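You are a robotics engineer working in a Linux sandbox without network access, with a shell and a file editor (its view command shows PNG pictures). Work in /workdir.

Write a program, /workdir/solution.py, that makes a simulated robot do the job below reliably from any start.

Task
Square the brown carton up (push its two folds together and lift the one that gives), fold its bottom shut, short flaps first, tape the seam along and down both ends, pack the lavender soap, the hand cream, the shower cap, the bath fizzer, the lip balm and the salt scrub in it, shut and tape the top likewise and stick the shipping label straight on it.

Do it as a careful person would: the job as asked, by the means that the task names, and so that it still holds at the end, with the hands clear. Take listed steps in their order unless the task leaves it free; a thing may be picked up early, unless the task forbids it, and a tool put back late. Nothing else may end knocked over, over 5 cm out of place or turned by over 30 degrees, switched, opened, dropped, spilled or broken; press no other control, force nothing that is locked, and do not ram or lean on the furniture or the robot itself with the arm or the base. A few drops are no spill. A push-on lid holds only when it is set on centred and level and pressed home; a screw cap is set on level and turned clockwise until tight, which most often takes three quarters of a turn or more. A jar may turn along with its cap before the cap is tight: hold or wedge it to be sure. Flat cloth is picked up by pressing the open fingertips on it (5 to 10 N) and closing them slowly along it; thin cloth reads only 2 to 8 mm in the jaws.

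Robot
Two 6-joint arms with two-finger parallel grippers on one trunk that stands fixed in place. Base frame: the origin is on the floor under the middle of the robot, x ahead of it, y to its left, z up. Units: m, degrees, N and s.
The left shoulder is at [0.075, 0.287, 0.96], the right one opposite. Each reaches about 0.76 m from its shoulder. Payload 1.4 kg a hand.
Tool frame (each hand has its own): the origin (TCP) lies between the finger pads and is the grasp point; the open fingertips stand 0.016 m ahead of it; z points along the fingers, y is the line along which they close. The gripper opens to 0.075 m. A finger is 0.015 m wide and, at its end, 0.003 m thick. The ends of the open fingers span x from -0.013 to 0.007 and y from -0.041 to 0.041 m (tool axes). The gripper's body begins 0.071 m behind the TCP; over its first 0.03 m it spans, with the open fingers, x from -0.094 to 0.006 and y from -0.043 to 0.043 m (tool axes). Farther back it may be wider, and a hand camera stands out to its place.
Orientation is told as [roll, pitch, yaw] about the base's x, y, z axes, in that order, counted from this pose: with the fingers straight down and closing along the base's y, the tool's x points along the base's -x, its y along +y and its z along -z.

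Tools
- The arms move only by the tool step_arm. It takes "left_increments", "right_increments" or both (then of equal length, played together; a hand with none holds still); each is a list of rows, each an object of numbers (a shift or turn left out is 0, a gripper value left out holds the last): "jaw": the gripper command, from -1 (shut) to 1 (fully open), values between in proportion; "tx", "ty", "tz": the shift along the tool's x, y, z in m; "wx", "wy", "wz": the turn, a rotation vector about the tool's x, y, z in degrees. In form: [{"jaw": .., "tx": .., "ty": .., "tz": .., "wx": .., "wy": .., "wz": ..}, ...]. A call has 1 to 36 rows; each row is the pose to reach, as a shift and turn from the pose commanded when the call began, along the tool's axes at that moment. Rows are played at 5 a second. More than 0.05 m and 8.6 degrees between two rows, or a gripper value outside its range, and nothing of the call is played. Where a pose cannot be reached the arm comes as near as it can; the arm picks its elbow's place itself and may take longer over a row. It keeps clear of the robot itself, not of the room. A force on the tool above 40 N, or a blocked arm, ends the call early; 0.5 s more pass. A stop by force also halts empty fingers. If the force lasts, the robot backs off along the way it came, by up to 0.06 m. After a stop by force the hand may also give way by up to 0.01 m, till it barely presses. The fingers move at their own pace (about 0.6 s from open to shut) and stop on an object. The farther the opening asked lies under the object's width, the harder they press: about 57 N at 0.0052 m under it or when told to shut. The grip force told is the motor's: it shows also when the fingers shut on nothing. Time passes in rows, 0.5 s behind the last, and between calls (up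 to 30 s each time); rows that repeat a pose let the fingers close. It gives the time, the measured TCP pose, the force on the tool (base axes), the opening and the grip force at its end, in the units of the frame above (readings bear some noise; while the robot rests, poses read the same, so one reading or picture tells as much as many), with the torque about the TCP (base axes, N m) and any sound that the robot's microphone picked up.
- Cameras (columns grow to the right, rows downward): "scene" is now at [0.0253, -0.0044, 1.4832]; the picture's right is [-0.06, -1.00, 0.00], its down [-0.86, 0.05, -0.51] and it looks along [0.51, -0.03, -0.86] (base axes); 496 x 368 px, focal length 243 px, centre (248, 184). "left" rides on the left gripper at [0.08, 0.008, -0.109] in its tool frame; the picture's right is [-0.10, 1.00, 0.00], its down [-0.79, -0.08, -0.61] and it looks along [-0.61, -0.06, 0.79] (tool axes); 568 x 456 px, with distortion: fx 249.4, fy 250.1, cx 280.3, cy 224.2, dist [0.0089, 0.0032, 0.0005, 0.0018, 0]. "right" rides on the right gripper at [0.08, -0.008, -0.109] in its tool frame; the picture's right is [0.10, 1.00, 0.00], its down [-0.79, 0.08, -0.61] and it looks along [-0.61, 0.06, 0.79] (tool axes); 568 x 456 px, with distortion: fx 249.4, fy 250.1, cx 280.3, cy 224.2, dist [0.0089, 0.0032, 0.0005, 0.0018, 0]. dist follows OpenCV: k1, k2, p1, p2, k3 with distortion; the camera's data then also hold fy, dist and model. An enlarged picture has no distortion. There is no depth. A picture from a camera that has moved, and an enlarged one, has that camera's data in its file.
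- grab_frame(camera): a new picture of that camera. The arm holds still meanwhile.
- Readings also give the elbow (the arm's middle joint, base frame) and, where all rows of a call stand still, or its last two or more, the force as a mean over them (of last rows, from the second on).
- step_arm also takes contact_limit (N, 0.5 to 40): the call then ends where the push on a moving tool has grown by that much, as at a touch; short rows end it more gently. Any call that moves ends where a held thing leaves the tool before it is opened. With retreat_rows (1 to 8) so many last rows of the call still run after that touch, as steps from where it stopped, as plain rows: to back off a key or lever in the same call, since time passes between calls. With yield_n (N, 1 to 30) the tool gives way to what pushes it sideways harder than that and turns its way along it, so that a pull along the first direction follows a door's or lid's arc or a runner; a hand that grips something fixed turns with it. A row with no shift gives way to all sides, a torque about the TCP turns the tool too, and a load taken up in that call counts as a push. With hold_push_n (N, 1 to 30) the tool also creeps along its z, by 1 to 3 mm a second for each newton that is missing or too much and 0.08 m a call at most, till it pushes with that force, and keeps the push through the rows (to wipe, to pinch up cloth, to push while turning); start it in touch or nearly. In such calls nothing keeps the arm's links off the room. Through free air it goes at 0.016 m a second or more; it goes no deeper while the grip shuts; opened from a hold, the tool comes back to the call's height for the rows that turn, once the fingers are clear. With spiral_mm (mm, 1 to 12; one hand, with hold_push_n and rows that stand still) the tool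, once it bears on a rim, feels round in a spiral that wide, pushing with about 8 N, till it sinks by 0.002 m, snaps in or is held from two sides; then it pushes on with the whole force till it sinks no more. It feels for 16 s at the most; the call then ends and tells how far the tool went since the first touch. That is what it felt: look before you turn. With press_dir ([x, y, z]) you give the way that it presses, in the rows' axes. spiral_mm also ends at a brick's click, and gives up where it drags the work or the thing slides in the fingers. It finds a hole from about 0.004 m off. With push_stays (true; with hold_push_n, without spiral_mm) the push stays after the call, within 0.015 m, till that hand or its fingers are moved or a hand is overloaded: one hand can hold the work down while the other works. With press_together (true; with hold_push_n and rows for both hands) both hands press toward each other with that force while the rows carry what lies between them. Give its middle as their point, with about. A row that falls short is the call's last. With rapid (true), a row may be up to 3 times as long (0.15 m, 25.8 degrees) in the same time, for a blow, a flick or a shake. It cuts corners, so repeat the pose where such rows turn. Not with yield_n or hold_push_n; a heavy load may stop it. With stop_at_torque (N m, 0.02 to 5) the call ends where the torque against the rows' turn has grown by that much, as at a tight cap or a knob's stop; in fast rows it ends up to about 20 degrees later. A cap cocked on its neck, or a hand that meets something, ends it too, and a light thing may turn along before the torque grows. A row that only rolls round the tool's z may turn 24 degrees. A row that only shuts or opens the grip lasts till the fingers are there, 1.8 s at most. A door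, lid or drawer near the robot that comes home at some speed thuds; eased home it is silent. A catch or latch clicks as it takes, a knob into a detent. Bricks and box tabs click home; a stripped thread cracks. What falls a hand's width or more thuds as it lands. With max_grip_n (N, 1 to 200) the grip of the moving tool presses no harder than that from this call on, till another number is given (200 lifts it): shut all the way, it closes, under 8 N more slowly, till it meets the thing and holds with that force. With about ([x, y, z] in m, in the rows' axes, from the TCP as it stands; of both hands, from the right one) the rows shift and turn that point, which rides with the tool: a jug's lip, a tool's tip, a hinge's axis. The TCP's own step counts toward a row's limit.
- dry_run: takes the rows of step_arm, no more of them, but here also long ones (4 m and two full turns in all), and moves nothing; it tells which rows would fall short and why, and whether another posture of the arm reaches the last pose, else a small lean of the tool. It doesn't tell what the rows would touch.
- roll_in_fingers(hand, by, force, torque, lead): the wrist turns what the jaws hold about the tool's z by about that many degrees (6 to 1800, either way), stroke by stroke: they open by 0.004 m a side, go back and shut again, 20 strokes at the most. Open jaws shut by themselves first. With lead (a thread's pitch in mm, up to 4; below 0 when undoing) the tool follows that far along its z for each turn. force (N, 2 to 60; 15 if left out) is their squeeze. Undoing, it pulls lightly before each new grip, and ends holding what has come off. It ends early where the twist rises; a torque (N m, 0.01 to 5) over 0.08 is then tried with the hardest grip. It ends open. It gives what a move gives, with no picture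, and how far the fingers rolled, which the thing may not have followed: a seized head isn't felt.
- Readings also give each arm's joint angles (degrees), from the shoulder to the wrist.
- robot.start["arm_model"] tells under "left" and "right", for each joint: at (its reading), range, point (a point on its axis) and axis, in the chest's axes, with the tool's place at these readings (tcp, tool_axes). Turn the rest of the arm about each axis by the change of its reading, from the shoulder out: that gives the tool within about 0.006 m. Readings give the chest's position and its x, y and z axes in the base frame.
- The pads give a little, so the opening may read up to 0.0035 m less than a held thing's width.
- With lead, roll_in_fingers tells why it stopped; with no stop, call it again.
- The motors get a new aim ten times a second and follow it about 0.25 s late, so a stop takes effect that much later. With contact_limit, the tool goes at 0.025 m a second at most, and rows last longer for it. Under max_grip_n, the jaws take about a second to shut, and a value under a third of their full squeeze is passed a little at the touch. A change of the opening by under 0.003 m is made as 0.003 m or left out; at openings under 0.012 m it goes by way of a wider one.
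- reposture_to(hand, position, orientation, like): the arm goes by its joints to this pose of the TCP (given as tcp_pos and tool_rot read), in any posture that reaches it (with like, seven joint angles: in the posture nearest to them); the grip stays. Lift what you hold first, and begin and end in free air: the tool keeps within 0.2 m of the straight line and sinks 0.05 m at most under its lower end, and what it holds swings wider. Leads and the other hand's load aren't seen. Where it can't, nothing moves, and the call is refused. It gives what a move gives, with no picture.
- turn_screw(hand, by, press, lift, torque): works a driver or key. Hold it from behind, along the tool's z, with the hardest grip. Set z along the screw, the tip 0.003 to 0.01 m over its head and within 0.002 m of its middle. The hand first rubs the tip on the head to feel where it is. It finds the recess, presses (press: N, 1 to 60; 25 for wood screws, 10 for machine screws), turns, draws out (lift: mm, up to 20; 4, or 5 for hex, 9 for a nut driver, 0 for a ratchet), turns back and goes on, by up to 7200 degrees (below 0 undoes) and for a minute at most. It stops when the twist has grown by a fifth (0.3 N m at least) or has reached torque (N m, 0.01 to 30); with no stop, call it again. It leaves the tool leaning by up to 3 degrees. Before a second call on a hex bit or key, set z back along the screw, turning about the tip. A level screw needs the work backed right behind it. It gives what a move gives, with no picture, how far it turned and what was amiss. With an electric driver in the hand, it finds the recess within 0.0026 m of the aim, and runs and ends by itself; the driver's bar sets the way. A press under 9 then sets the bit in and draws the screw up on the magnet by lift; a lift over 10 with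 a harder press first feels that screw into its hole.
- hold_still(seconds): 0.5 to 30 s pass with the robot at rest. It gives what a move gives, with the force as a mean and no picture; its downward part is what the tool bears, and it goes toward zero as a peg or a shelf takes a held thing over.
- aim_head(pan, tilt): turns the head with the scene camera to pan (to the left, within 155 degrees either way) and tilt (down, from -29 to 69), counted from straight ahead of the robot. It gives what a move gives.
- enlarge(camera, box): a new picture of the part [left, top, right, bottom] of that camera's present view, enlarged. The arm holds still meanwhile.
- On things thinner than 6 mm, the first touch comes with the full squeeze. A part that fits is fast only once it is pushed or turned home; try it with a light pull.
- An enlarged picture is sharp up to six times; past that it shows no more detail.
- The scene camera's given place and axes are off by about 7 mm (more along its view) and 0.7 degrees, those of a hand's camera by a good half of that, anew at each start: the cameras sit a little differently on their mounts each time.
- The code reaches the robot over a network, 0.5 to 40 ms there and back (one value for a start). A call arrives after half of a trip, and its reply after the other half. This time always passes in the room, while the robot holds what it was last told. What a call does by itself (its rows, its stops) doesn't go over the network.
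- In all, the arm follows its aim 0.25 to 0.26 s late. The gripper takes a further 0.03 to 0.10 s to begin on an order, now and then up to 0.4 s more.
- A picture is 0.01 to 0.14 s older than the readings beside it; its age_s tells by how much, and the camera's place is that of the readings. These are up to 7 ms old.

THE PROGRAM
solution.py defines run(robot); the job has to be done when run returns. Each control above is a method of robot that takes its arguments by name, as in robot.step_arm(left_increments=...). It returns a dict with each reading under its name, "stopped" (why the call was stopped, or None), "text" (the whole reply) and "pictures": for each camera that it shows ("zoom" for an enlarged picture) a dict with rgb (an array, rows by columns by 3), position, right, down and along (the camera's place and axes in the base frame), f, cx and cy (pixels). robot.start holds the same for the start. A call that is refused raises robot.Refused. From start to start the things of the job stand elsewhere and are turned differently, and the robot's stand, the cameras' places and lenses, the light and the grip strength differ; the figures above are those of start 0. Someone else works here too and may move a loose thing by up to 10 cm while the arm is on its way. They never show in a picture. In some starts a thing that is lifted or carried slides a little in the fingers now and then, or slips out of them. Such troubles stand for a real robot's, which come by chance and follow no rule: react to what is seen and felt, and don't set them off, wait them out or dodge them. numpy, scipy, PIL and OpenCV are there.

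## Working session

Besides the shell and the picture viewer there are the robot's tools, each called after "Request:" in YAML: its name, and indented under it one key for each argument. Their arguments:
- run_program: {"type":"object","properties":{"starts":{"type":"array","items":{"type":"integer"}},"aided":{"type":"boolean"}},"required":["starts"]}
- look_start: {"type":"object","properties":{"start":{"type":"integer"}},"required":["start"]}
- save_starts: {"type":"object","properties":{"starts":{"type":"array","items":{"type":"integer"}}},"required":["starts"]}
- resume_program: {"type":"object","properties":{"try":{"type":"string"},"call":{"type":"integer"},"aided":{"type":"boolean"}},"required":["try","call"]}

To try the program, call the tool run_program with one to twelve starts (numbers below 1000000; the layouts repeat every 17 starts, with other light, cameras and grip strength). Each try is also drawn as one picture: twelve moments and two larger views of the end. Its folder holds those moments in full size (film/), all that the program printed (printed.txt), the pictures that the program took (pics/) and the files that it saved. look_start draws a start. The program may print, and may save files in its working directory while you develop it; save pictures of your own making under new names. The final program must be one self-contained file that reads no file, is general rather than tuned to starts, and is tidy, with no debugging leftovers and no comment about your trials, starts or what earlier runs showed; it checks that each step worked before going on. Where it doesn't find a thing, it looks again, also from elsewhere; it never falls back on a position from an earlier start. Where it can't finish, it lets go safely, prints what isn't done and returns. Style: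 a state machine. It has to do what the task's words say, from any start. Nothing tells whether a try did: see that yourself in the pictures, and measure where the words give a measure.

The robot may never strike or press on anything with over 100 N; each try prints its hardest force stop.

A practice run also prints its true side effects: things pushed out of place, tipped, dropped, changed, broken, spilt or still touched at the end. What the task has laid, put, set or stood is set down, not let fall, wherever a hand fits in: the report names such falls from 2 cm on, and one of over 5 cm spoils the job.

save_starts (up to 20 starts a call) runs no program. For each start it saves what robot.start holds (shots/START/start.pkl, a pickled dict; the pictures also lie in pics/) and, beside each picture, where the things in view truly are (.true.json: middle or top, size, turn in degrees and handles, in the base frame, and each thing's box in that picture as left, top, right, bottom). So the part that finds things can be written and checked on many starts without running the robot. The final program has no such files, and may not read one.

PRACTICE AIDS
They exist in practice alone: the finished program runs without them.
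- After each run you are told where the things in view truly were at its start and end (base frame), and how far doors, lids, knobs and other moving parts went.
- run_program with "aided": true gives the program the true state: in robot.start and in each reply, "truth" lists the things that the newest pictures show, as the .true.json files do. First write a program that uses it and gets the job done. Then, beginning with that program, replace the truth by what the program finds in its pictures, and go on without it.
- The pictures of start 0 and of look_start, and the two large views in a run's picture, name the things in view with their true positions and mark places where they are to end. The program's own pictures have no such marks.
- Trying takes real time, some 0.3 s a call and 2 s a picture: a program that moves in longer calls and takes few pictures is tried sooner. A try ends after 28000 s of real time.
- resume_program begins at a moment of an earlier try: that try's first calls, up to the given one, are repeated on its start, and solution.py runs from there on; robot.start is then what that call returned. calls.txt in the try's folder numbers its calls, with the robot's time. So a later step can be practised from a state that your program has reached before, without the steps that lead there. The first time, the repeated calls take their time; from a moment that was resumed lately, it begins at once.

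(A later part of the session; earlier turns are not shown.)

```bash
cd /workdir/src; cat m_pack.py; cat h_bench.py
```

```text
# ----------------------------------------------------------------- packing

PAD = V(0, 0, 0.008)


def packing_place(g):
    """Where the right hand can best reach into the upright carton."""
    near, O = V(0.37, 0, 30), pose()
    body = Solid((-0.115, -0.08, 0), (0.115, 0.08, 0.075), step=0.025).points
    tools = [('right', [tip([0.02, -0.028, z], leaning(-10, pitch))], hand_balls(0)) for z, pitch in ((0.06, 5), (0.06, 5), (0.15, 12))]
    tools += [('left', [tip([0.11, 0.02, RIM + FLAP + 0.02], leaning(-30))], hand_balls(0))]

    def cost(rows):
        return crowding(g, g.carton, flat(*rows.T), body, tools, 0.025, 0.03) + (((rows - near) / (0.2, 0.2, 50)) ** 2).sum(1)

    return flat(*cheapest(cost, near, (0.035, 0.035, 10))[0])


def way_in(g, P, good):
    """Tool poses from over the upright carton to a little above the pose P inside it."""
    S = g.carton.frame
    walls = [block(S @ flat(0, 0, 90 * k, 0), (HALF[k % 2], -0.09 - 0.03 * (k % 2), 0), (HALF[k % 2] + 0.02, 0.09 + 0.03 * (k % 2), RIM + FLAP)) for k in range(4)]
    low = 0.042 - good.slot[2] / 2
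    ups, shares = np.linspace(RIM + FLAP + 0.012 - good.slot[2], low + 0.012, 4), (1, 0.6, 0.2, 0)
    keys = [(more, back) for more in range(0, 41, 5) for back in (-0.02, 0, 0.02, 0.04)]
    options = [[shifted(about(P, P[:3, 3], S[:3, 1], -more * s), S[:3, :3] @ V(-back * s, -good.slot[1] / 2, up)) for up, s in zip(ups, shares)]
               for more, back in keys]
    hand = np.r_[hand_balls(good.size[1]), g.load['right'].balls]
    best = choose(g, 'right', options, [walls], hand=hand, cost=V(*[more / 200 + abs(back) for more, back in keys]))
    log('   way', keys[best], ik('right', np.array(options[best] + [P]))[1].round())  # dev
    return options[best] + [shifted(P, low * Z)]


def good_grasp(good, way, lean, pitch):
    return pose(spin(2, way) @ V(good.ahead, 0, good.size[2] / 2 - 0.01), spin(2, way) @ leaning(lean, pitch)) @ pose(-PAD)


def pick(g, good, pitches):
    """The right hand takes a good with one of the pitches, which come with their costs; gives the one."""
    keys = [(360 * k / good.ways, lean, pitch) for k in range(good.ways) for lean in (-16, -8, 0, 8, 16) for pitch in pitches]
    grasps, opening = [good_grasp(good, *key) for key in keys], min(0.075, good.size[1] + 0.022)
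    options = [[shifted(good.frame @ T, Z * up) for up in (0, 0.03, 0.06)] for T in grasps]
    best = choose(g, 'right', options, width=opening, cost=V(*[(lean / 25) ** 2 + pitches[pitch] for _, lean, pitch in keys]), but=good)
    log(good.name, keys[best])  # dev
    g.travel('right', options[best][-1], width=opening)
    g.confirm(good, 'right', 0.02)
    T, held = good.frame @ grasps[best], inv(good_grasp(good, 0, 0, keys[best][2]))
    g.follow({'right': shifted(T, 0.028 * Z)}, v=0.08)
    g.follow({'right': T}, v=0.06)
    g.settle('right', near=0.002)
    g.grip('right', 0, rows=7, force=12)
    g.show('grip', ['right'], F=good.frame)  # dev
    if abs(g.width('right') - good.size[1]) > 0.008:
        raise Trouble(f'the {good.name} is not between the fingers')
    g.take('right', good, Load(np.c_[at(held, good.corners), np.full(8, 0.005)], 0.06), T)
    g.move({'right': shifted(T, 0.06 * Z)}, v=0.08)
    return keys[best][2]


def set_aside(g, good, pitch):
    """Sets a good that could only be taken awkwardly down on the table, where the hand has room for a better grip."""
    near, middle = V(0.42, -0.25, 0), pose(good.size[2] / 2 * Z)
    tools = [('right', [middle @ good_grasp(good, 0, 0, p)], hand_balls(0.07, tips=False)) for p in (pitch, good.pitch)]

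    def cost(rows):
        return crowding(g, good, flat(*rows.T), at(middle, good.corners), tools, 0.025) + (((rows - near) / (0.2, 0.2, 90)) ** 2).sum(1)

    good.x, good.awkward = cheapest(cost, near, (0.06, 0.06, 25))[0], {}
    log('   aside', brief(good.x), cost(good.x[None]))  # dev
    g.load['right'].home = flat(*good.x) @ tools[0][1][0]
    g.put_back('right')


def pack(g, good):
    """The right hand takes a good and sets it down in the carton."""
    pitch = pick(g, good, good.handy | good.awkward)
    if pitch not in good.handy:
        return set_aside(g, good, pitch)
    held = inv(good_grasp(good, 0, 0, pitch))
    g.look(g.carton)
    S, R = g.carton.frame, leaning(10 * np.sign(good.slot[1]), good.pitch)
    spot = good.slot + Z * FLOOR - R @ held[:3, 3]
    spot[2] = good.slot[2] + FLOOR - (at(held, good.corners) @ R.T)[:, 2].min()
    P = S @ pose(spot, R)
    way = way_in(g, P, good)
    g.travel('right', way[0])
    g.confirm(g.carton)
    g.follow({'right': way[:-1]}, v=0.1)
    g.follow({'right': way[-1]}, v=0.06)
    g.settle('right')
    g.show('over', ['right'], F=S)  # dev
    g.move({'right': shifted(P, 0.016 * Z)}, v=0.05)
    g.touch('right', -0.015 * Z, 4, 0.005)
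    g.show('down', ['right'], F=S); g.snap(at(S, Z * .1))  # dev
    g.load['right'] = EMPTY
    g.goods.remove(good)
    g.grip('right', good.size[1] + 0.007)
    g.move({'right': [shifted(g.aim['right'], 0.025 * Z)] + way[:0:-1]}, v=0.08)
    g.move({'right': way[0]})


# --------------------------------------------------- the things on the table

class Thing:
    """Something on the table: its shape, its measures x as last seen or as expected, and other guesses at the two.

    While it is lost, it is sought in a range: a middle and a reach, each of x, y and heading."""
    spread, sure, lost = (), 0.7, True

    def __init__(self, name, shapes, x, reach):
        self.name, self.shapes, self.shape, self.x, self.range, self.before = name, shapes, shapes[0], V(*x), (V(*x), reach), []

    @property
    def frame(self):
        return self.shape.frames(self.x[None])[0, 0]

    def blocks(self):
        return self.shape.blocks(self.x)

    def guesses(self):
        return [(self.shape, self.x)] + self.before

    def search(self, views, reach, others, tries):
        return self.shape.search(views, self.x, V(*reach) * (1, 1, self.range[1][2] > 0), self.spread, others, tries)

    def fall(self, point):
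        """Notes that it has fallen from a point, and may lie on any side."""
        self.x, self.lost = np.r_[point[:2], self.x[2:]], True
        self.range, self.before = (self.x.copy(), (0.16, 0.16, 180)), [(shape, self.x) for shape in self.shapes if shape is not self.shape]


class Gun(Thing):
    def blocks(self):
        return super().blocks() + [block(self.frame, (-0.165, -0.012, -GUN_HALF), (0.012, 0.045, GUN_HALF))]

    def search(self, views, reach, others, tries):
        """Where it may point any way, its roll is sought first."""
        if reach[2] < 180:
            return super().search(views, reach, others, tries)
        x = TAPE_ROLL.search(views, self.x, (*reach[:2], 0), (), others, 2 * tries)
        return self.shape.search(views, x, (0.013, 0.013, 180), (), others, tries)


class Carton(Thing):
    sure = 0.55

    def __init__(self):
        super().__init__('carton', CARTON, (0.4, 0.15, 0, 2, *[0] * 8), (0.18, 0.22, 38))
        self.taped = set()      # the ways in which it stands with tape on top

    way = property(lambda self: CARTON.index(self.shape))
    frame = property(lambda self: flat(*self.x[:3]))
    angle = property(lambda self: self.x[3])
    flaps = property(lambda self: self.x[4:8])
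    rim = property(lambda self: RIM if self.way == UPRIGHT else WALL + FLAP)

    @property
    def spread(self):
        if self.way == LYING:
            return (1, *[1] * 8) if self.angle < 8 else (6, *[3] * 8)
        if self.way in self.taped:
            return (2 * (self.way == STANDING), *[0] * 4, *[2 * (self.way == STANDING)] * 4)
        return {STANDING: (4, *[7] * 4, *[2] * 4), SIDEWAYS: (0, *[0] * 4, *[3] * 4), UPRIGHT: (0, *[7] * 4, *[0] * 4)}[self.way]

    def expect(self, way=None, frame=None, angle=None, flaps=None):
        """Notes what a step should have made of the carton; what it was till then stays a guess."""
        self.before, self.x = self.guesses(), self.x.copy()
        if way is not None:
            if way == UPRIGHT and self.way != UPRIGHT:
                self.x[3:] = SHUT_BELOW
            self.shape = CARTON[way]
        if frame is not None:
            self.x[:3] = spot_of(frame)
        if angle is not None:
            self.x[3] = angle
        for which, deg in (flaps or {}).items():
            self.x[4 + which] = deg

    def search(self, views, reach, others, tries):
        """The walls first; then each upper flap is tried at all angles."""
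        x = super().search(views, reach, others, tries)
        if self.way in {STANDING, UPRIGHT} - self.taped:
            for k in (4 + RIGHT, 4 + LEFT, 4 + NEAR, 4 + FAR):
                rows = np.tile(x, (36, 1))
                rows[1:, k] = np.arange(-9, 96, 3)
                x = max(rows, key=lambda y: self.shape.rate(views, y, others)[0] - min(abs(y[k] - self.x[k]) / 8, 4))
            x = self.shape.refine(views, x, np.r_[0.002, 0.002, 1, V(*self.spread) / 4], others, 0.002)
        return x

    def squared(self, wall):
        """Its frame once it has been pushed square while one long wall is held."""
        return self.frame @ pose(HALF[1] * (1 if wall == LEFT else -1) * V(cos(self.angle), sin(self.angle) - 1, 0))


class Good(Thing):
    """One of the things to pack; it lies flat, or on its side after a fall. Lying flat it fits a grip in so many ways.

    Its slot is x, y, z in the carton, where it is held ahead of its middle by a tool with a pitch."""

    def __init__(self, name, paint, size, ways, slot, ahead, pitch):
        self.lies, self.slot, self.ahead, self.pitch = [(V(*size), ways), (V(*size)[[0, 2, 1]], 2)], V(*slot), ahead, pitch
        self.handy = {pitch + more: (more / 35) ** 2 for more in range(-16, 33, 8)}     # pitches to take it with, and their costs
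        self.awkward = {other: 0.9 - other / 200 for other in range(-36, pitch - 16, 6)}
        shapes = [Shape([Solid(-s / 2, s / 2, n > 4, 0.004)], s[0] / 2 + 0.005, paint, base=pose(Z * (TRAY_FLOOR + s[2] / 2))) for s, n in self.lies]
        super().__init__(name, shapes, (0.4, -0.3, 0), (0.22, 0.22, 180 / ways * (ways <= 4)))

    size = property(lambda self: self.lies[self.shapes.index(self.shape)][0])
    ways = property(lambda self: self.lies[self.shapes.index(self.shape)][1])
    corners = property(lambda self: np.array([[x, y, z] for x in (-1, 1) for y in (-1, 1) for z in (-1, 1)]) * self.size / 2)


# The camera has room in the carton only while the fingers are in its far half; at the near end it stays outside, over the flap.
GOODS = [('lavender soap', (270, 0.17), (0.075, 0.048, 0.028), 2, (-0.004, -0.028, 0), 0.022, 10),
         ('hand cream', (345, 0.15), (0.1, 0.032, 0.03), 2, (0.025, 0.034, 0), 0.008, 18),
         ('shower cap', (220, 0.22), (0.06, 0.045, 0.026), 2, (0.072, -0.028, 0), -0.012, 38),
         ('bath fizzer', (18, 0.6), (0.042, 0.042, 0.036), 4, (-0.075, -0.03, 0), 0, -5),
         ('lip balm', (118, 0.12), (0.04, 0.04, 0.02), 24, (0.008, -0.026, 0.028), 0, 5),
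         ('salt scrub', (177, 0.2), (0.048, 0.048, 0.036), 24, (-0.068, 0.028, 0), 0, -5)]


class Bench(Arms):
    """The arms and eyes with what these have found. The list of things leaves out what is held or packed."""

    def __init__(self, robot):
        super().__init__(robot)
        self.eyes, self.things, self.edge = Eyes(self), [], None
        self.carton, self.goods = Carton(), [Good(*good) for good in GOODS]
        self.gun = Gun('tape gun', [GUN, GUN_OVER], (0.45, 0.5, 0), (0.2, 0.25, 35))
        self.feeder = Thing('label feeder', [FEEDER], (0.57, 0.3, 0), (0.2, 0.25, 35))
        self.tray = Thing('tray', [TRAY], (0.43, -0.3, 0), (0.18, 0.18, 90))
        self.leaflet = Thing('leaflet', [LEAFLET], (0.76, 0.05, 0), (0.18, 0.2, 20))

    def boxes(self, *but):
        return [b for thing in self.things if thing not in but for b in thing.blocks()]

    def inside_table(self, P):
        """How far points lie within the part of the table that is known to be there."""
        return np.min([P[..., 0] - self.edge[0], self.edge[1] - P[..., 1], P[..., 1] - self.edge[2]], 0)

    def survey(self):
        """Finds all that has not been found yet."""
        for thing in (self.gun, self.feeder, self.carton, self.tray, self.leaflet, *sorted(self.goods, key=lambda good: -good.size.prod())):
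            if thing not in self.things:
                if thing in self.goods:
                    thing.range[0][:2] = self.tray.x[:2]
                self.find(thing)
        view, across = self.eyes.head(V(0.3, 0, TABLE), 1), np.linspace(-0.3, 0.4, 60)
        nearest, rightmost, _ = np.min([thing.shape.points(thing.x[None])[0][0].min(0) for thing in self.things], 0)
        xs = np.arange(0.15, nearest + 0.01, 0.002)
        lines = np.stack(np.broadcast_arrays(xs[:, None], across, TABLE), -1)
        seen = view.match(lines, Y, 0.005).mean(1) > 0.5
        self.edge = V(xs[seen].max() if seen.any() else nearest, self.gun.x[1] + 0.075, rightmost)
        log('   edge', self.edge, nearest)  # dev

    def close_up(self, thing, margin=0.035):
        return self.eyes.head(thing.shape.middle(thing.x), thing.shape.size + margin)

    def fit(self, thing, views, reach, tries=1):
        """Sets a thing's measures by the best of its guesses; gives their agreement with the views, or None if too little shows."""
        others = [(t.shape, t.x) for t in self.things if t not in (thing, self.tray, self.leaflet) and not t.lost]
        kept, fits = thing.guesses()[0], []
        for thing.shape, thing.x in thing.guesses():
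            x = thing.search(views, reach, others, tries)
            fits.append((*thing.shape.rate(views, x, others), thing.shape, x))
        _, mean, count, *best = max(fits, key=lambda fit: fit[0])
        self.report(thing, fits, views)  # dev
        if count < 0.1 * thing.shape.count + 10:
            thing.shape, thing.x = kept
            return None
        thing.shape, thing.x = best if mean > 0.6 * thing.sure else kept
        return mean

    def look(self, thing, hand=None, hidden=False):
        """Measures a thing anew, with the head or a hand's camera: near where it should be, and if need be farther off."""
        views = [self.eyes.hand(hand) if hand else self.close_up(thing)]
        guess, mean = (thing.shape, thing.x), self.fit(thing, views, (0.013, 0.013, 6))
        if mean is None and hidden:
            return
        if mean is None or mean < thing.sure:
            near, (thing.shape, thing.x) = (thing.shape, thing.x), guess
            views.append(self.close_up(thing, 0.12))
            far = self.fit(thing, views, (0.11, 0.11, max(25, thing.range[1][2] * (thing in self.goods))), 4)
            if far is None or far < 0.6 * thing.sure:
                raise Trouble(f'the {thing.name} is not seen where it should be')
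            if mean and near[0].rate(views, near[1])[0] > thing.shape.rate(views, thing.x)[0]:
                thing.shape, thing.x = near
        thing.before = []

    def confirm(self, thing, hand=None, slack=0.008):
        """Looks whether a thing is still where the arm has gone for it; gives the little that it is off."""
        before = thing.frame
        self.look(thing, hand, hidden=hand is None)
        if np.any(gap(before, thing.frame) > (slack, 700 * slack)):
            raise Trouble(f'the {thing.name} has moved')
        return thing.frame @ inv(before)

    def still_there(self, thing):
        """Like confirm, where the arms hide so much that the earlier measures are the better ones."""
        x = thing.x
        self.confirm(thing, slack=0.015)
        thing.x = x

    def find(self, thing):
        """Seeks a thing all over its range, first with the head, then with a hand's camera from elsewhere."""
        (x, reach), views, guesses = thing.range, [], thing.guesses()
        middle, h = V(*x[:2], TABLE), 'left' if x[1] > -0.1 else 'right'
        for k, bearing in enumerate((None, heading(middle - SHOULDER[h]), -90 * SIDE[h])):
            views.append(self.look_from(h, middle, V(cos(bearing), sin(bearing), -2)) if k else self.eyes.head(middle, reach[0] + thing.shape.size))
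            if k:
                self.travel(h, PARK[h], ON_TABLE)
            (thing.shape, thing.x), *thing.before = [(shape, np.r_[x[:3], y[3:]]) for shape, y in guesses]
            self.fit(thing, views[::-1], reach, 8)
            thing.before = []
            if (self.fit(thing, views[1:] + [self.close_up(thing)], (0.025, 0.025, 8), 3) or 0) > thing.sure - 0.1 - 0.05 * k:
                self.things += [thing] * (thing not in self.things)
                thing.lost = False
                return
        (thing.shape, thing.x), *thing.before = guesses
        raise Trouble(f'the {thing.name} is not to be found')

    def look_from(self, h, point, sight, distance=0.36):
        """A picture of a point from a hand's camera that looks at it, over the fingers, as nearly along the sight as it can."""
        spot = at(self.eyes.mount[h], distance * V(0, -sin(18), cos(18)))
        options = [[pose(point - R @ spot, R)] for R in POSTURES]
        cost = 2 - 2 * POSTURES @ unit(spot - self.eyes.mount[h][:3, 3]) @ unit(sight)
        best = choose(self, h, options, [ON_TABLE + self.carton.blocks()], other=self.body(OTHER[h]), cost=cost, hand=hand_balls(self.width(h)))
        self.travel(h, options[best][0], ON_TABLE)
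        return self.eyes.hand(h)

    def take(self, h, thing, load, home):
        """Notes that a hand holds a thing, and with which pose of the tool it can be set down."""
        self.things = [other for other in self.things if other is not thing]
        self.load[h], load.thing, load.width, load.home = load, thing, self.width(h), home

    def lose(self, h):
        thing, point = self.load[h].thing, at(self.tcp(h), self.load[h].middle)
        super().lose(h)
        if thing in self.goods and np.all(np.abs(at(inv(self.carton.frame), point)[:2]) < HALF):
            self.goods.remove(thing)
        elif thing:
            thing.fall(point)
            self.things.append(thing)

    def put_back(self, h):
        """Sets down what a hand holds."""
        T, thing = self.load[h].home, self.load[h].thing
        self.travel(h, shifted(T, 0.06 * Z))
        self.follow({h: [shifted(T, up * Z) for up in (0.022, 0.008)]}, v=0.05)
        self.load[h], self.bias[h] = EMPTY, np.zeros(6)
        self.move({h: T}, v=0.03, rest=1)
        self.things.append(thing)
        self.grip(h, self.width(h) + 0.025)
        self.move({h: shifted(T, 0.07 * Z)}, v=0.08)

    def let_go(self, h):
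        """Frees a hand: it sets down what it holds, opens and backs off."""
        if self.load[h] is not EMPTY and self.load[h].home is None:
            self.touch(h, -0.2 * Z, 6, 0.007)
            self.lose(h)
        self.relax(h)
        if self.load[h] is EMPTY and self.last[h + '_finger_force'] > 3 and self.width(h) > 0.0015:
            self.grip(h, self.width(h) + 0.015)
        P, r = self.body(h)
        if clearance(P[None], r, self.boxes())[0] < 0.03:
            self.back_off(h)
        if self.load[h].thing:
            self.put_back(h)

    def back_off(self, h):
        """Draws a hand back and up, the way that is most open."""
        T, hand = self.aim[h], np.r_[hand_balls(self.width(h)), self.load[h].balls]
        ways = [unit(up * Z - T[:3, 2] + 0.7 * side) for up in (0, 0.7, 2, 6) for side in (0 * X, -X, X, -Y, Y)]
        options = [[shifted(T, d * way) for d in (0.02, 0.06)] for way in ways]
        self.move({h: options[choose(self, h, options, [self.carton.blocks()], other=self.body(OTHER[h]), hand=hand)]}, v=0.06)

    def park(self, h):
        self.travel(h, PARK[h])

    def review(self, thing):
        if not thing.lost:
            with suppress(Trouble):
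                return self.look(thing)
        self.find(thing)

    def stand_back(self, *hands):
        for h in hands:
            self.travel(h, ASIDE[h])
```

```bash
cd /workdir/src; cat a_geo.py b_plan.py c_arms.py d_carton.py
```

```text
from contextlib import suppress

import cv2
import numpy as np
from scipy import sparse
from scipy.sparse.csgraph import connected_components
from scipy.spatial.transform import Rotation

# ---------------------------------------------------------------- geometry

X, Y, Z = np.eye(3)
DOWN = np.diag([-1.0, 1, -1])
TABLE = 0.74


class Trouble(Exception):
    """A step did not work."""


def V(*a):
    return np.array(a, float)


def unit(v):
    return np.asarray(v, float) / np.linalg.norm(v)


def sin(deg):
    return np.sin(np.radians(deg))


def cos(deg):
    return np.cos(np.radians(deg))


def wrap(deg, period=360):
    return (deg + period / 2) % period - period / 2


def heading(v):
    return np.degrees(np.arctan2(v[1], v[0]))


def turn(axis, deg):
    return Rotation.from_rotvec(unit(axis) * np.radians(deg)).as_matrix()


def spin(k, deg):
    """Turns about axis k by an angle or an array of angles."""
    R = np.zeros(np.shape(deg) + (3, 3))
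    i, j = (k + 1) % 3, (k + 2) % 3
    R[..., k, k] = 1
    R[..., i, i] = R[..., j, j] = cos(deg)
    R[..., j, i], R[..., i, j] = sin(deg), -sin(deg)
    return R


def axes(z, x=None, y=None):
    z = unit(z)
    x = np.cross(y, z) if x is None else x
    x = unit(x - z * np.dot(x, z))
    return np.column_stack([x, np.cross(z, x), z])


def pose(p=(0, 0, 0), R=np.eye(3)):
    """A pose, or an array of them."""
    T = np.tile(np.eye(4), np.shape(p)[:-1] + (1, 1))
    T[..., :3, :3], T[..., :3, 3] = R, p
    return T


def flat(x, y, yaw, z=TABLE):
    """A level frame, or an array of them."""
    x, y, yaw, z = np.broadcast_arrays(x, y, yaw, z)
    return pose(np.stack([x, y, z], -1), spin(2, yaw))


def spot_of(T):
    return V(T[0, 3], T[1, 3], heading(T[:3, 0]))


def inv(T):
    return pose(-T[:3, :3].T @ T[:3, 3], T[:3, :3].T)


def at(T, p):
    return np.asarray(p, float) @ T[:3, :3].T + T[:3, 3]


def shifted(T, d):
    return pose(T[:3, 3] + d, T[:3, :3])


def about(T, point, axis, deg):
    R = turn(axis, deg)
    return pose(point + R @ (T[:3, 3] - point), R @ T[:3, :3])


def rotvec(R):
    return Rotation.from_matrix(R).as_rotvec()


def gap(A, B):
    """Distance and angle between two poses."""
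    return V(np.linalg.norm(A[:3, 3] - B[:3, 3]), np.degrees(np.linalg.norm(rotvec(A[:3, :3].T @ B[:3, :3]))))


def blend(A, B, s):
    R = Rotation.from_rotvec(rotvec(A[:3, :3].T @ B[:3, :3]) * s).as_matrix()
    return pose(A[:3, 3] + s * (B[:3, 3] - A[:3, 3]), A[:3, :3] @ R)


def leaning(lean, pitch=0):
    """The axes of a tool that points down, to the left by lean and ahead by pitch."""
    return spin(0, lean) @ spin(1, -pitch) @ DOWN


def block(T, lo, hi):
    """A box given by two corners in the frame T."""
    return inv(T @ pose((V(*lo) + V(*hi)) / 2)), np.abs(V(*hi) - V(*lo)) / 2


# -------------------------------------------------------------- kinematics

HANDS = ('left', 'right')
SIDE = {'left': 1.0, 'right': -1.0}
OTHER = {'left': 'right', 'right': 'left'}
FLANGE = np.array([[0.0, 0, 1], [0, 1, 0], [-1, 0, 0]])
TOOL = V(0.044, 0, 0.1663)
TIP = V(0, 0, 0.016)
LIMITS = np.array([[-148, 173], [-88, 118], [2, 175], [-88, 88], [2, 178], [-118, 118.0]])
SHOULDER = {h: V(0.06, 0.3 * s, 0.96) for h, s in SIDE.items()}
SHIFT = {h: np.zeros(3) for h in HANDS}            # how far each arm's foot truly lies from that
ZERO = {h: np.zeros(6) for h in HANDS}             # and each joint from its reading; both are measured at the start
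SERVO = np.radians(V(350, 330, 330, 17, 17, 10))   # N m per degree between a joint and its command
FLEX = V(0, 0.04, 0.04, 0.45, 0.85, 0.8)           # degrees per N m that the motors do not read


def rpy(angles):
    return Rotation.from_euler('xyz', angles, degrees=True).as_matrix() @ DOWN


def tip(p, R, side=0.0):
    """The tool pose that has its fingertips, or the one at tool y = side, at p."""
    return pose(np.asarray(p, float) - R @ (TIP + Y * side), R)


def tip_of(T, side=0.0):
    return at(T, TIP + Y * side)


def links(h, Q):
    """For postures Q: the places of the joints from the shoulder out, and the axes of the link behind each."""
    s = SIDE[h]
    R1 = spin(2, -s * Q[..., 0])
    R2 = R1 @ spin(1, Q[..., 1])
    R3 = R2 @ spin(1, Q[..., 2] - 90)
    R4 = R3 @ spin(1, Q[..., 3])
    R5 = R4 @ spin(2, s * (Q[..., 4] - 90)) @ spin(0, -s * Q[..., 5]) @ FLANGE
    shoulder = SHOULDER[h] + SHIFT[h] + R1 @ V(0.02, 0, 0)
    elbow = shoulder + R2 @ V(0, 0, 0.264)
    wrist = elbow + R3 @ V(0.245, 0, 0.06)
    return (shoulder, elbow, wrist, wrist + R4 @ V(0.074, 0, 0)), (R2, R3, R4, R5)


def fk(h, q):
    p, R = links(h, q)
    return pose(p[3] + R[3] @ TOOL, R[3])


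def ik(h, T):
    """The postures for tool poses, and the room that each leaves to the nearest limit (about in degrees)."""
    s, R = SIDE[h], T[..., :3, :3]
    w = T[..., :3, 3] - R @ TOOL - SHOULDER[h] - SHIFT[h]
    swing = np.degrees(np.arctan2(w[..., 1], w[..., 0]))
    M = spin(2, -swing) @ R @ FLANGE.T
    yaw = np.degrees(np.arcsin(np.clip(M[..., 1, 0], -1, 1)))
    pitch = np.degrees(np.arctan2(-M[..., 2, 0], M[..., 0, 0]))
    roll = np.degrees(np.arctan2(-M[..., 1, 2], M[..., 1, 1]))
    out, up = np.hypot(w[..., 0], w[..., 1]) - 0.02 - 0.074 * cos(pitch), w[..., 2] + 0.074 * sin(pitch)
    d, a, b = np.hypot(out, up), 0.264, np.hypot(0.245, 0.06)
    q2 = np.degrees(np.arctan2(out, up) - np.arccos(np.clip((a * a + d * d - b * b) / (2 * a * d), -1, 1)))
    q3 = 180 + np.degrees(np.arctan2(0.06, 0.245) - np.arccos(np.clip((a * a + b * b - d * d) / (2 * a * b), -1, 1)))
    Q = np.stack([-s * swing, q2, q3, wrap(pitch - q2 - q3 + 90), 90 + s * yaw, -s * roll], -1)
    stretch, axis = a + b - d, np.hypot(w[..., 0], w[..., 1]) - 0.06
    turning = np.minimum(Q - ZERO[h] - LIMITS[:, 0], LIMITS[:, 1] + ZERO[h] - Q).min(-1)
    return Q, np.minimum(turning, 333 * np.minimum(stretch, axis))


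def jacobian(h, q, point):
    """The motion of a point on the tool, and the tool's turn, for a radian of each joint."""
    s = SIDE[h]
    p, R = links(h, q)
    axis = np.array([-s * Z, R[0][:, 1], R[0][:, 1], R[0][:, 1], s * R[2][:, 2], -s * R[3][:, 2]])
    origin = np.array([SHOULDER[h] + SHIFT[h], *p, p[3]])
    return np.r_[np.cross(axis, point - origin).T, axis.T]


def weight(h, q):
    """The torques of the arm's own weight on its joints."""
    (shoulder, elbow, wrist, flange), R = links(h, q)
    parts = [(1.0, (shoulder + elbow) / 2, 2), (0.9, (elbow + wrist) / 2, 3), (0.4, wrist, 3), (0.4, flange, 4),
             (0.8, flange + R[3] @ (TOOL + V(-0.032, 0, -0.092)), 6)]
    return sum(-9.81 * mass * jacobian(h, q, p)[2] * (np.arange(6) < n) for mass, p, n in parts)


# ---------------------------------------------------------------- planning

FIXED = [block(pose(), (-0.08, -0.425, 0.85), (0.157, 0.425, 0.895)), block(pose(), (-0.075, -0.035, 0.89), (0, 0.035, 1.6)),
         block(pose(), (-0.08, -0.07, 1.4), (0.08, 0.07, 1.6)), block(pose(), (0.1, -1, 0.6), (1.2, 1, TABLE))]
POSTURES = np.array([turn(spin(2, way) @ X, lean) @ spin(2, roll) @ DOWN for lean in range(0, 71, 10)
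                     for way in np.linspace(0, 360, max(1, int(36 * sin(lean))), endpoint=False) for roll in range(0, 360, 15)])


def hand_balls(width, tips=True):
    """Balls (x, y, z, radius in the tool frame) that stand for a gripper, with or without its fingertips."""
    finger = ((0.0145, -0.008, 0.0015), (0.003, -0.014, 0.003), (-0.01, -0.022, 0.0045), (-0.03, -0.048, 0.0075),
              (-0.045, -0.074, 0.01), (-0.06, -0.1, 0.012))
    out = [(x, s * (width / 2 + r), z, r) for s in (-1, 1) for z, back, r in finger[0 if tips else 2:]
           for x in np.linspace(back + r, 0.006 - r, 2 + int(-back / 0.03))]
    out += [(x, y, -0.081, 0.011) for x in np.linspace(-0.084, -0.004, 4) for y in (-0.033, 0, 0.033)]
    out += [(-0.044, 0, z, 0.036) for z in (-0.115, -0.14)]
    return np.array(out + [(0.088, 0, -0.12, 0.02)] + [(x, 0, -0.13, 0.01) for x in (0.005, 0.03, 0.055)])


def balls(h, Q, hand):
    """Centres (postures x balls x 3) and radii of the balls that stand for an arm."""
    (shoulder, elbow, wrist, flange), R = links(h, np.atleast_2d(Q))
    root = elbow + R[1] @ V(0.05, 0, 0.06)
    arm = [shoulder + (elbow - shoulder) * k for k in (0.5, 0.75, 1)] + [root + (wrist - root) * k for k in np.linspace(0, 1, 6)]
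    arm += [flange + R[2] @ (Z * z) for z in (0, 0.04, 0.07)]
    tool = flange[:, None] + (hand[:, :3] + TOOL) @ R[3].transpose(0, 2, 1)
    return np.concatenate([np.stack(arm, 1), tool], 1), np.r_[0.05, 0.05, 0.06, [0.04] * 5, 0.047, [0.04] * 3, hand[:, 3]]


def swept(h, poses, hand):
    """The balls of an arm at all of the tool's poses."""
    P, r = balls(h, ik(h, np.array(poses))[0], hand)
    return np.concatenate(P), np.tile(r, len(P))


def clearance(P, r, blocks, other=None):
    """The least distance, up to 6 cm, of each posture's balls from the boxes and from the balls of the other arm."""
    best, lo, hi = np.full(len(P), 0.06), P.min(0), P.max(0)
    for Ti, half in blocks:
        near = np.all(np.abs(at(Ti, (lo + hi) / 2)) - (hi - lo) / 2 @ np.abs(Ti[:3, :3]).T - half < r[:, None] + 0.06, 1)
        if near.any():
            x, y, z = np.moveaxis(np.abs(at(Ti, P[:, near])) - half, -1, 0)
            outside = np.sqrt(np.maximum(x, 0) ** 2 + np.maximum(y, 0) ** 2 + np.maximum(z, 0) ** 2)
            best = np.minimum(best, (outside + np.minimum(np.maximum(x, np.maximum(y, z)), 0) - r[near]).min(1))
    if other is not None:
        O, radius = other
        d = np.sqrt(np.maximum((P * P).sum(-1)[..., None] + (O * O).sum(-1) - 2 * P @ O.T, 0))
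        best = np.minimum(best, (d - r[:, None] - radius).min((1, 2)))
    return best


def lack(value, wanted):
    return np.maximum(0, 1 - value / wanted) ** 2


def route(h, start, goal, hand, blocks, other, margin=0.025):
    """Postures from start to goal that keep the margin, or as much of it as the two ends allow."""
    scale, rng = V(1.5, 1.5, 1.2, 0.7, 0.6, 0.4), np.random.default_rng(0)
    least = min(5, ik(h, fk(h, np.array([start, goal])))[1].min() - 1)

    def free(Q):
        same, room = ik(h, fk(h, np.atleast_2d(Q)))
        return np.where((room > least) & (np.abs(same - Q).max(-1) < 1), clearance(*balls(h, Q, hand), blocks, other), -1)

    def clear(a, b):
        Q = a + (b - a) * np.linspace(0, 1, 2 + int(np.abs((b - a) * scale).max() / 3))[:, None]
        near_ends = [c + 0.0005 * np.linalg.norm((Q - q) * scale, axis=1) for c, q in zip(ends, (start, goal))]
        return np.all(free(Q) >= np.minimum(margin, np.minimum(*near_ends)))

    def length(way):
        """How far the hand goes with its load, and how high."""
        Q = np.concatenate([np.linspace(a, b, 6) for a, b in zip(way, way[1:])])
        P = (fk(h, Q) @ np.r_[hand[-1, :3], 1])[:, :3]
        return np.linalg.norm(np.diff(P, axis=0), axis=1) @ (0.3 + P[1:, 2] - TABLE) + 0.001 * np.linalg.norm(np.diff(Q, axis=0) * scale, axis=1).sum()

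    def tighten(way):
        for k in range(200 * (len(way) - 2)):
            i = 1 + k % (len(way) - 2)
            a, q, b = way[i - 1:i + 2]
            p = q + rng.random(6) * (rng.random(6) < 0.3) * ((a + b) / 2 - q) + rng.normal(size=6) * rng.uniform(0, 6) / scale
            if length([a, p, b]) < length([a, q, b]) - 0.002 and clear(a, p) and clear(p, b):
                way[i] = p
        return way

    ends = np.minimum(free([start, goal]) - 0.002, margin)
    if clear(start, goal):
        return [start, goal]
    trees = [[start]], [[goal]]
    for k in range(2000):
        q = start + (goal - start) * rng.uniform(-0.1, 1.1) + rng.normal(size=6) * (6 + k * 0.04) / scale
        q = np.clip(q, LIMITS[:, 0] + 6, LIMITS[:, 1] - 6)
        if free(q)[0] < margin:
            continue
        near = [min(tree, key=lambda way: np.linalg.norm((way[-1] - q) * scale) + 10 * len(way)) for tree in trees]
        linked = [clear(way[-1], q) for way in near]
        if all(linked):
            way, out, i = near[0] + [q] + near[1][::-1], [start], 0
            while i < len(way) - 1:
                i = next(j for j in range(len(way) - 1, i, -1) if j == i + 1 or clear(way[i], way[j]))
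                out.append(way[i])
            return tighten(out)
        for tree, way, ok in zip(trees, near, linked):
            if ok:
                tree.append(way + [q])
    raise Trouble(f'there is no free way for the {h} arm')


def trace(g, h, points, scenes, other=None, width=0.0, cost_of=None):
    """Tool poses that take the fingertips through the points with reach and clearance to spare, turning little on the way."""
    R, blocks, stages = POSTURES, FIXED + g.boxes(g.carton), []
    quat = Rotation.from_matrix(R).as_quat()
    for k, p in enumerate(points):
        T, hand = pose(p - R @ TIP, R), hand_balls(np.broadcast_to(width, len(points))[k], tips=False)
        Q, room = ik(h, T)
        ok = np.flatnonzero(room > min(2, room.max() - 3))
        cost = 2 * lack(room[ok], 20) + (0 if cost_of is None else cost_of(k, R[ok]))
        clear = clearance(*balls(h, Q[ok], hand), blocks + scenes[k % len(scenes)])
        cost += 2 * lack(clear, 0.015)
        keep = np.argsort(cost)[:400]
        ok, cost, clear, back = ok[keep], cost[keep], clear[keep], None
        if other is not None:
            apart = clearance(*balls(h, Q[ok], hand), [], other)
            cost += 3 * lack(apart, 0.035)
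            clear = np.minimum(clear, apart)  # dev
        if stages:
            move = np.degrees(2 * np.arccos(np.minimum(1, np.abs(quat[ok] @ quat[stages[-1][0]].T))))
            total = stages[-1][1] + move / 60 + 0.3 * (move / 20) ** 2
            back, cost = total.argmin(1), cost + total.min(1)
        stages.append((ok, cost, back, T[ok], room[ok], clear))
    i, out = stages[-1][1].argmin(), []
    notes = []  # dev
    for _, _, back, T, room, clear in stages[::-1]:
        out.append(T[i])
        notes.append(f'{room[i]:.0f}/{clear[i] * 1000:.0f}')  # dev
        i = i if back is None else back[i]
    log('   trace', h, round(stages[-1][1].min(), 1), *notes[::-1])  # dev
    return out[::-1]


def merits(g, h, options, scenes=((),), width=0.0, other=None, cost=0.0, hand=None, but=None):
    """For paths (options x steps x poses): how much reach and clearance they have to spare, less their cost; from 1 on it is ample.

    The thing that is worked on, the carton unless it is given as but, counts only by the boxes in scenes, for each step."""
    Q, room = ik(h, np.asarray(options))
    room, hand = room.min(1), hand_balls(width, tips=False) if hand is None else hand
    ok = np.argsort(np.broadcast_to(cost, len(room)) - np.minimum(room, 20) / 15)[:400]
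    clear, apart, blocks = np.full(len(room), -1.0), np.full(len(room), 0.06), FIXED + g.boxes(but or g.carton)
    steps = [balls(h, Q[ok, k], hand) for k in range(Q.shape[1])]
    clear[ok] = np.min([clearance(*b, blocks + list(scenes[k % len(scenes)])) for k, b in enumerate(steps)], 0)
    apart[ok] = np.min([clearance(*b, [], other) for b in steps], 0)
    spare = np.array([room / 15, clear / 0.01, apart / 0.03])
    g.spared = room, clear, apart  # dev
    return np.minimum(spare.min(0), 1) + 0.1 * np.minimum(spare, 2).sum(0) - 0.3 - cost


def choose(g, h, options, *args, **more):
    i = int(merits(g, h, options, *args, **more).argmax())
    log('   choose', sys._getframe(1).f_code.co_name, h, i, 'room %.0f clear %.0f apart %.0f' % tuple(v[i] * k for v, k in zip(g.spared, (1, 1000, 1000))))  # dev
    return i


def crowding(g, thing, F, body, tools, margin=0.03, overhang=0):
    """For level frames F of a thing: how much its body's points lack clearance and table, and its tool poses reach and clearance.

    Each of the tools is a hand, the poses of which it needs any one, and the hand's balls."""
    blocks, P = g.boxes(thing), body @ F[:, :3, :3].transpose(0, 2, 1) + F[:, None, :3, 3]
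    cost = 3 * lack(clearance(P, np.zeros(len(body)), blocks), margin) + 3 * lack(g.inside_table(P).min(1) + overhang, 0.02)
    for h, options, hand in tools:
        Q, room = ik(h, (F[:, None] @ np.array(options)).reshape(-1, 4, 4))
        cost += (lack(room, 20) + lack(clearance(*balls(h, Q, hand), FIXED[:3] + blocks), 0.02)).reshape(len(F), -1).min(1)
    return cost


def cheapest(cost, near, spread):
    """The row of numbers with the least cost, and that cost; rows are drawn ever closer round the best so far."""
    rng, best = np.random.default_rng(0), V(*near)
    for share in (1, 0.6, 0.35, 0.2, 0.1):
        rows = np.r_[[best], best + share * V(*spread) * rng.normal(size=(100, len(best)))]
        costs = cost(rows)
        best = rows[costs.argmin()]
    return best, costs.min()


# -------------------------------------------------------------------- arms

class Load:
    """What a hand holds, in its tool frame: balls that stand for it, its mass and middle, and the point that does the work."""

    def __init__(self, balls=np.zeros((0, 4)), mass=0.0, middle=TIP, point=TIP):
        self.balls, self.mass, self.middle, self.point = balls, mass, middle, point
        self.thing, self.width, self.home = None, 0.0, None     # the thing, the jaws' opening on it, the tool's pose to set it down


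EMPTY = Load()


class Arms:
    """The two arms, addressed by where the tools truly are.

    The joints are soft, so each command is the aim plus a bias that is learnt from the readings
    as the arm goes, plus the lead that it takes to push with a wanted force."""

    def __init__(self, robot):
        self.robot, self.last, self.heard = robot, robot.start, ''
        self.bias = {h: np.zeros(6) for h in HANDS}
        self.push = {h: np.zeros(3) for h in HANDS}
        self.drag = {h: np.zeros(3) for h in HANDS}
        self.load = dict.fromkeys(HANDS, EMPTY)
        self.sent, self.adrift = {h: self.read(h) for h in HANDS}, set()
        self.aim = {h: self.tcp(h) for h in HANDS}

    def boxes(self, *but):
        """What there is to keep clear of."""
        return []

    def lose(self, h):
        """Notes that what a hand held has slipped from it."""
        self.load[h] = EMPTY

    def correct(self, h, shift, zero):
        self.sent[h] = shifted(self.sent[h], shift)
        SHIFT[h] += shift
        ZERO[h] += zero
        self.relax(h)

    def call(self, name, **args):
        reply = getattr(self.robot, name)(**args)
        if 'left_tcp_pos' in reply:
            self.last = reply
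        self.heard += ''.join(line for line in reply['text'].splitlines() if line.startswith('heard'))
        return reply

    def read(self, h):
        return pose(self.last[h + '_tcp_pos'] + SHIFT[h], rpy(self.last[h + '_tool_rot']))

    def width(self, h):
        return self.last[h + '_width']

    def strain(self, h):
        """The torques with which the motors press toward their command."""
        return SERVO * (ik(h, self.sent[h])[0] - ik(h, self.read(h))[0])

    def joints(self, h):
        q = ik(h, self.read(h))[0]
        return q + ZERO[h] + FLEX * (weight(h, q) - self.strain(h))

    def tcp(self, h):
        return fk(h, self.joints(h))

    def force(self, h):
        """The force with which the tool pushes on its work."""
        return -np.array(self.last[h + '_force']) - 9.81 * self.load[h].mass * Z

    def body(self, h, loaded=True):
        P, r = balls(h, self.joints(h), np.r_[hand_balls(self.width(h)), (self.load[h] if loaded else EMPTY).balls])
        return P[0], r

    def command(self, h, T):
        q, load = ik(h, T)[0], self.load[h]
        torque = jacobian(h, q, at(T, load.point))[:3].T @ (self.push[h] + self.drag[h]) + 9.81 * load.mass * jacobian(h, q, at(T, load.middle))[2]
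        lead = torque * (1 / SERVO + FLEX)
        return fk(h, q - ZERO[h] - FLEX * weight(h, q) + self.bias[h] + lead)

    def move(self, paths, v=0.2, w=40, rest=0, width=None, **options):
        """Takes each hand through its list of poses, together."""
        paths = {h: P if isinstance(P, list) else [P] for h, P in paths.items()}
        rows = {h: [(self.sent[h], self.aim[h])] for h in paths}
        for k in range(max(map(len, paths.values()))):
            goal = {h: P[min(k, len(P) - 1)] for h, P in paths.items()}
            ends = {h: (rows[h][-1], (self.command(h, T), T)) for h, T in goal.items()}
            n = max(1, int(np.ceil(max(max(gap(a[0], b[0]) * 5 / (v, w)) for a, b in ends.values()) - 0.01)))
            for h, (a, b) in ends.items():
                rows[h] += [(blend(a[0], b[0], i / n), blend(a[1], b[1], i / n)) for i in range(1, n + 1)]
        rows = {h: R[1:] + R[-1:] * rest for h, R in rows.items()}
        for k in range(0, max(map(len, rows.values())), 36):
            self.send({h: R[k:k + 36] for h, R in rows.items()}, width or {}, options)

    def send(self, rows, width, options):
        args = {}
        for h, R in rows.items():
            steps = [inv(self.sent[h]) @ T for T, _ in R]
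            values = [map(float, (*D[:3, 3], *np.degrees(rotvec(D[:3, :3])))) for D in steps]
            jaw = {'jaw': float(np.clip(width[h] / 0.0375 - 1, -1, 1))} if h in width else {}
            args[h + '_increments'] = [dict(zip(('tx', 'ty', 'tz', 'wx', 'wy', 'wz'), row), **jaw) for row in values]
        reply = self.call('step_arm', **args, **options)
        for h, R in rows.items():
            self.sent[h], self.aim[h] = R[-1]
            short = h + ' hand out of reach' in reply['text']
            if reply['stopped'] or short:
                self.adrift.add(h)
            if reply['stopped'] or (short and any(gap(self.sent[h], self.read(h)) > (0.005, 2))):
                self.sent[h] = self.read(h)
                self.relax(h)
        for h, load in self.load.items():
            if self.width(h) < load.width - 0.008 or load is not EMPTY and f'({h} hand): the held thing left' in reply['text']:
                self.lose(h)
                raise Trouble(f'something has slipped from the {h} hand')
        if reply['stopped']:
            raise Trouble(reply['stopped'])
        if 'would meet' in reply['text']:
            raise Trouble('an arm is in the way of the other')

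    def anchor(self, h):
        """After a move that fell short the robot's command is known only roughly; in free air it can be set outright."""
        angles = Rotation.from_matrix(self.sent[h][:3, :3] @ DOWN.T).as_euler('xyz', degrees=True)
        with suppress(self.robot.Refused):
            self.call('reposture_to', hand=h, position=(self.sent[h][:3, 3] - SHIFT[h]).tolist(), orientation=angles.tolist(),
                      like=list(self.last[h + '_joint angles']))
            self.adrift.remove(h)

    def error(self, h):
        return at(self.aim[h], self.load[h].point) - at(self.tcp(h), self.load[h].point)

    def learn(self, h, most, gain=0.7):
        """Adds to the bias what the tool is off its aim, or off its force along a wanted push; most (N) bounds it."""
        T, wanted = self.tcp(h), np.linalg.norm(self.push[h])
        J = jacobian(h, self.joints(h), at(T, self.load[h].point))
        error = np.r_[self.error(h), rotvec(self.aim[h][:3, :3] @ T[:3, :3].T)]
        n = self.push[h] / max(wanted, 1e-9)
        error[:3] -= n * (n @ error[:3])
        step = np.degrees(np.linalg.lstsq(J, error, rcond=0.01)[0]) + J[:3].T @ n * (wanted - n @ self.force(h)) / SERVO
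        bound = (V(2, 2, 2, 0.3, 0.3, 0.2) + most * V(0.45, 0.45, 0.4, 0.24, 0.17, 0.08)) / SERVO + (wanted > 0) * V(2, 2, 2, 0, 0, 0)
        self.bias[h] = np.clip(self.bias[h] + gain * step, -bound, bound)

    def follow(self, paths, hold=(), most=12, v=0.08, w=30, **options):
        """Like move, but pose by pose, learning the bias on the way; the hands in hold keep their place."""
        paths = {h: P if isinstance(P, list) else [P] for h, P in paths.items()}
        for k in range(max(map(len, paths.values()))):
            goal = {h: self.aim[h] for h in hold} | {h: P[min(k, len(P) - 1)] for h, P in paths.items()}
            self.move(goal, v, w, **options)
            for h in goal:
                self.learn(h, most)

    def settle(self, *hands, near=0.0012, most=6):
        for _ in range(4):
            if all(np.linalg.norm(self.error(h)) < near for h in hands):
                return
            for h in hands:
                self.learn(h, most)
            self.move({h: self.aim[h] for h in hands})

    def forget(self, h):
        self.bias[h], self.push[h], self.drag[h] = np.zeros(6), np.zeros(3), np.zeros(3)

    def relax(self, *hands):
        """Stops pushing: the tools are to stay where they are."""
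        for h in hands:
            self.aim[h] = self.tcp(h)
            self.forget(h)

    def grip(self, h, width, rows=4, force=200):
        self.move({h: self.aim[h]}, rest=rows - 1, width={h: width}, max_grip_n=force)

    def touch(self, h, way, force, step=0.004):
        """Goes along a way step by step, till the tool meets something."""
        start, before, n = self.aim[h], self.force(h), int(np.ceil(np.linalg.norm(way) / step))
        for k in range(1, n + 1):
            self.move({h: shifted(start, way * k / n)}, v=0.04)
            if unit(way) @ (self.force(h) - before) > force:
                return

    def travel(self, h, goal, blocks=(), width=None):
        """Takes a hand through free air to a pose, round the boxes and the other arm."""
        q, room = ik(h, goal)
        if room < 0:
            raise Trouble(f'a pose is out of reach of the {h} arm')
        hand = np.r_[hand_balls(max(self.width(h), width or 0)), self.load[h].balls]
        P, r = self.body(OTHER[h])
        way = route(h, ik(h, self.aim[h])[0], q, hand, FIXED + self.boxes() + list(blocks), (P, r + 0.015))
        self.swing({h: way}, width=None if width is None else {h: width})
        if h in self.adrift:
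            self.anchor(h)

    def swing(self, ways, **options):
        """Takes arms by their joints through lists of postures, together."""
        paths, shares = {h: [] for h in ways}, np.linspace(0, 1, 11)
        for k in range(1, min(map(len, ways.values()))):
            fine = [[fk(h, Q[k - 1] + (Q[k] - Q[k - 1]) * s) for s in shares] for h, Q in ways.items()]
            n = max(1, int(np.ceil(10 * max(max(gap(A, B) * 5 / (0.21, 38)) for F in fine for A, B in zip(F, F[1:])))))
            for h, Q in ways.items():
                paths[h] += [fk(h, Q[k - 1] + (Q[k] - Q[k - 1]) * i / n) for i in range(1, n + 1)]
        for h in ways:
            self.forget(h)
        self.move(paths, v=0.245, w=42.5, **options)


PARK = {h: pose([0.1, 0.62 * s, 1.0], rpy([0, 0, 60 * s])) for h, s in SIDE.items()}
ASIDE = {h: pose([0.3, 0.33 * s, 1.0], DOWN) for h, s in SIDE.items()}


# ------------------------------------------------------- the carton's shape

HALF = V(0.11, 0.075)      # half the inner length and width
FLAP, CARD = 0.075, 0.0035
WALL = 0.101               # height of the long walls; the short ones end CREASE lower at the shut end
CREASE = 0.005
FLOOR, RIM = 0.0075, 0.1028     # inside the upright carton; its long creases
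FAR, LEFT, NEAR, RIGHT = range(4)


def flap_frame(S, rim, which, deg):
    """A flap of the standing carton S: origin in the middle of its crease, z up the flap, x out of its outer face."""
    return S @ flat(0, 0, 90 * which, 0) @ pose([HALF[which % 2], 0, rim - CREASE * (1 - which % 2)], spin(1, -deg))


def carton_blocks(S, rim, angles, solid=False):
    out = [block(S, (-0.115, -0.08, 0), (0.115, 0.08, rim))] if solid else []
    for k, deg in enumerate(angles):
        w = HALF[1 - k % 2]
        if deg is not None:
            out.append(block(flap_frame(S, rim, k, deg), (0, -w, 0), (0.004, w, FLAP)))
        if not solid:
            out.append(block(flap_frame(S, rim, k, 0), (0, -w, -rim), (0.004, w, 0)))
    return out
```

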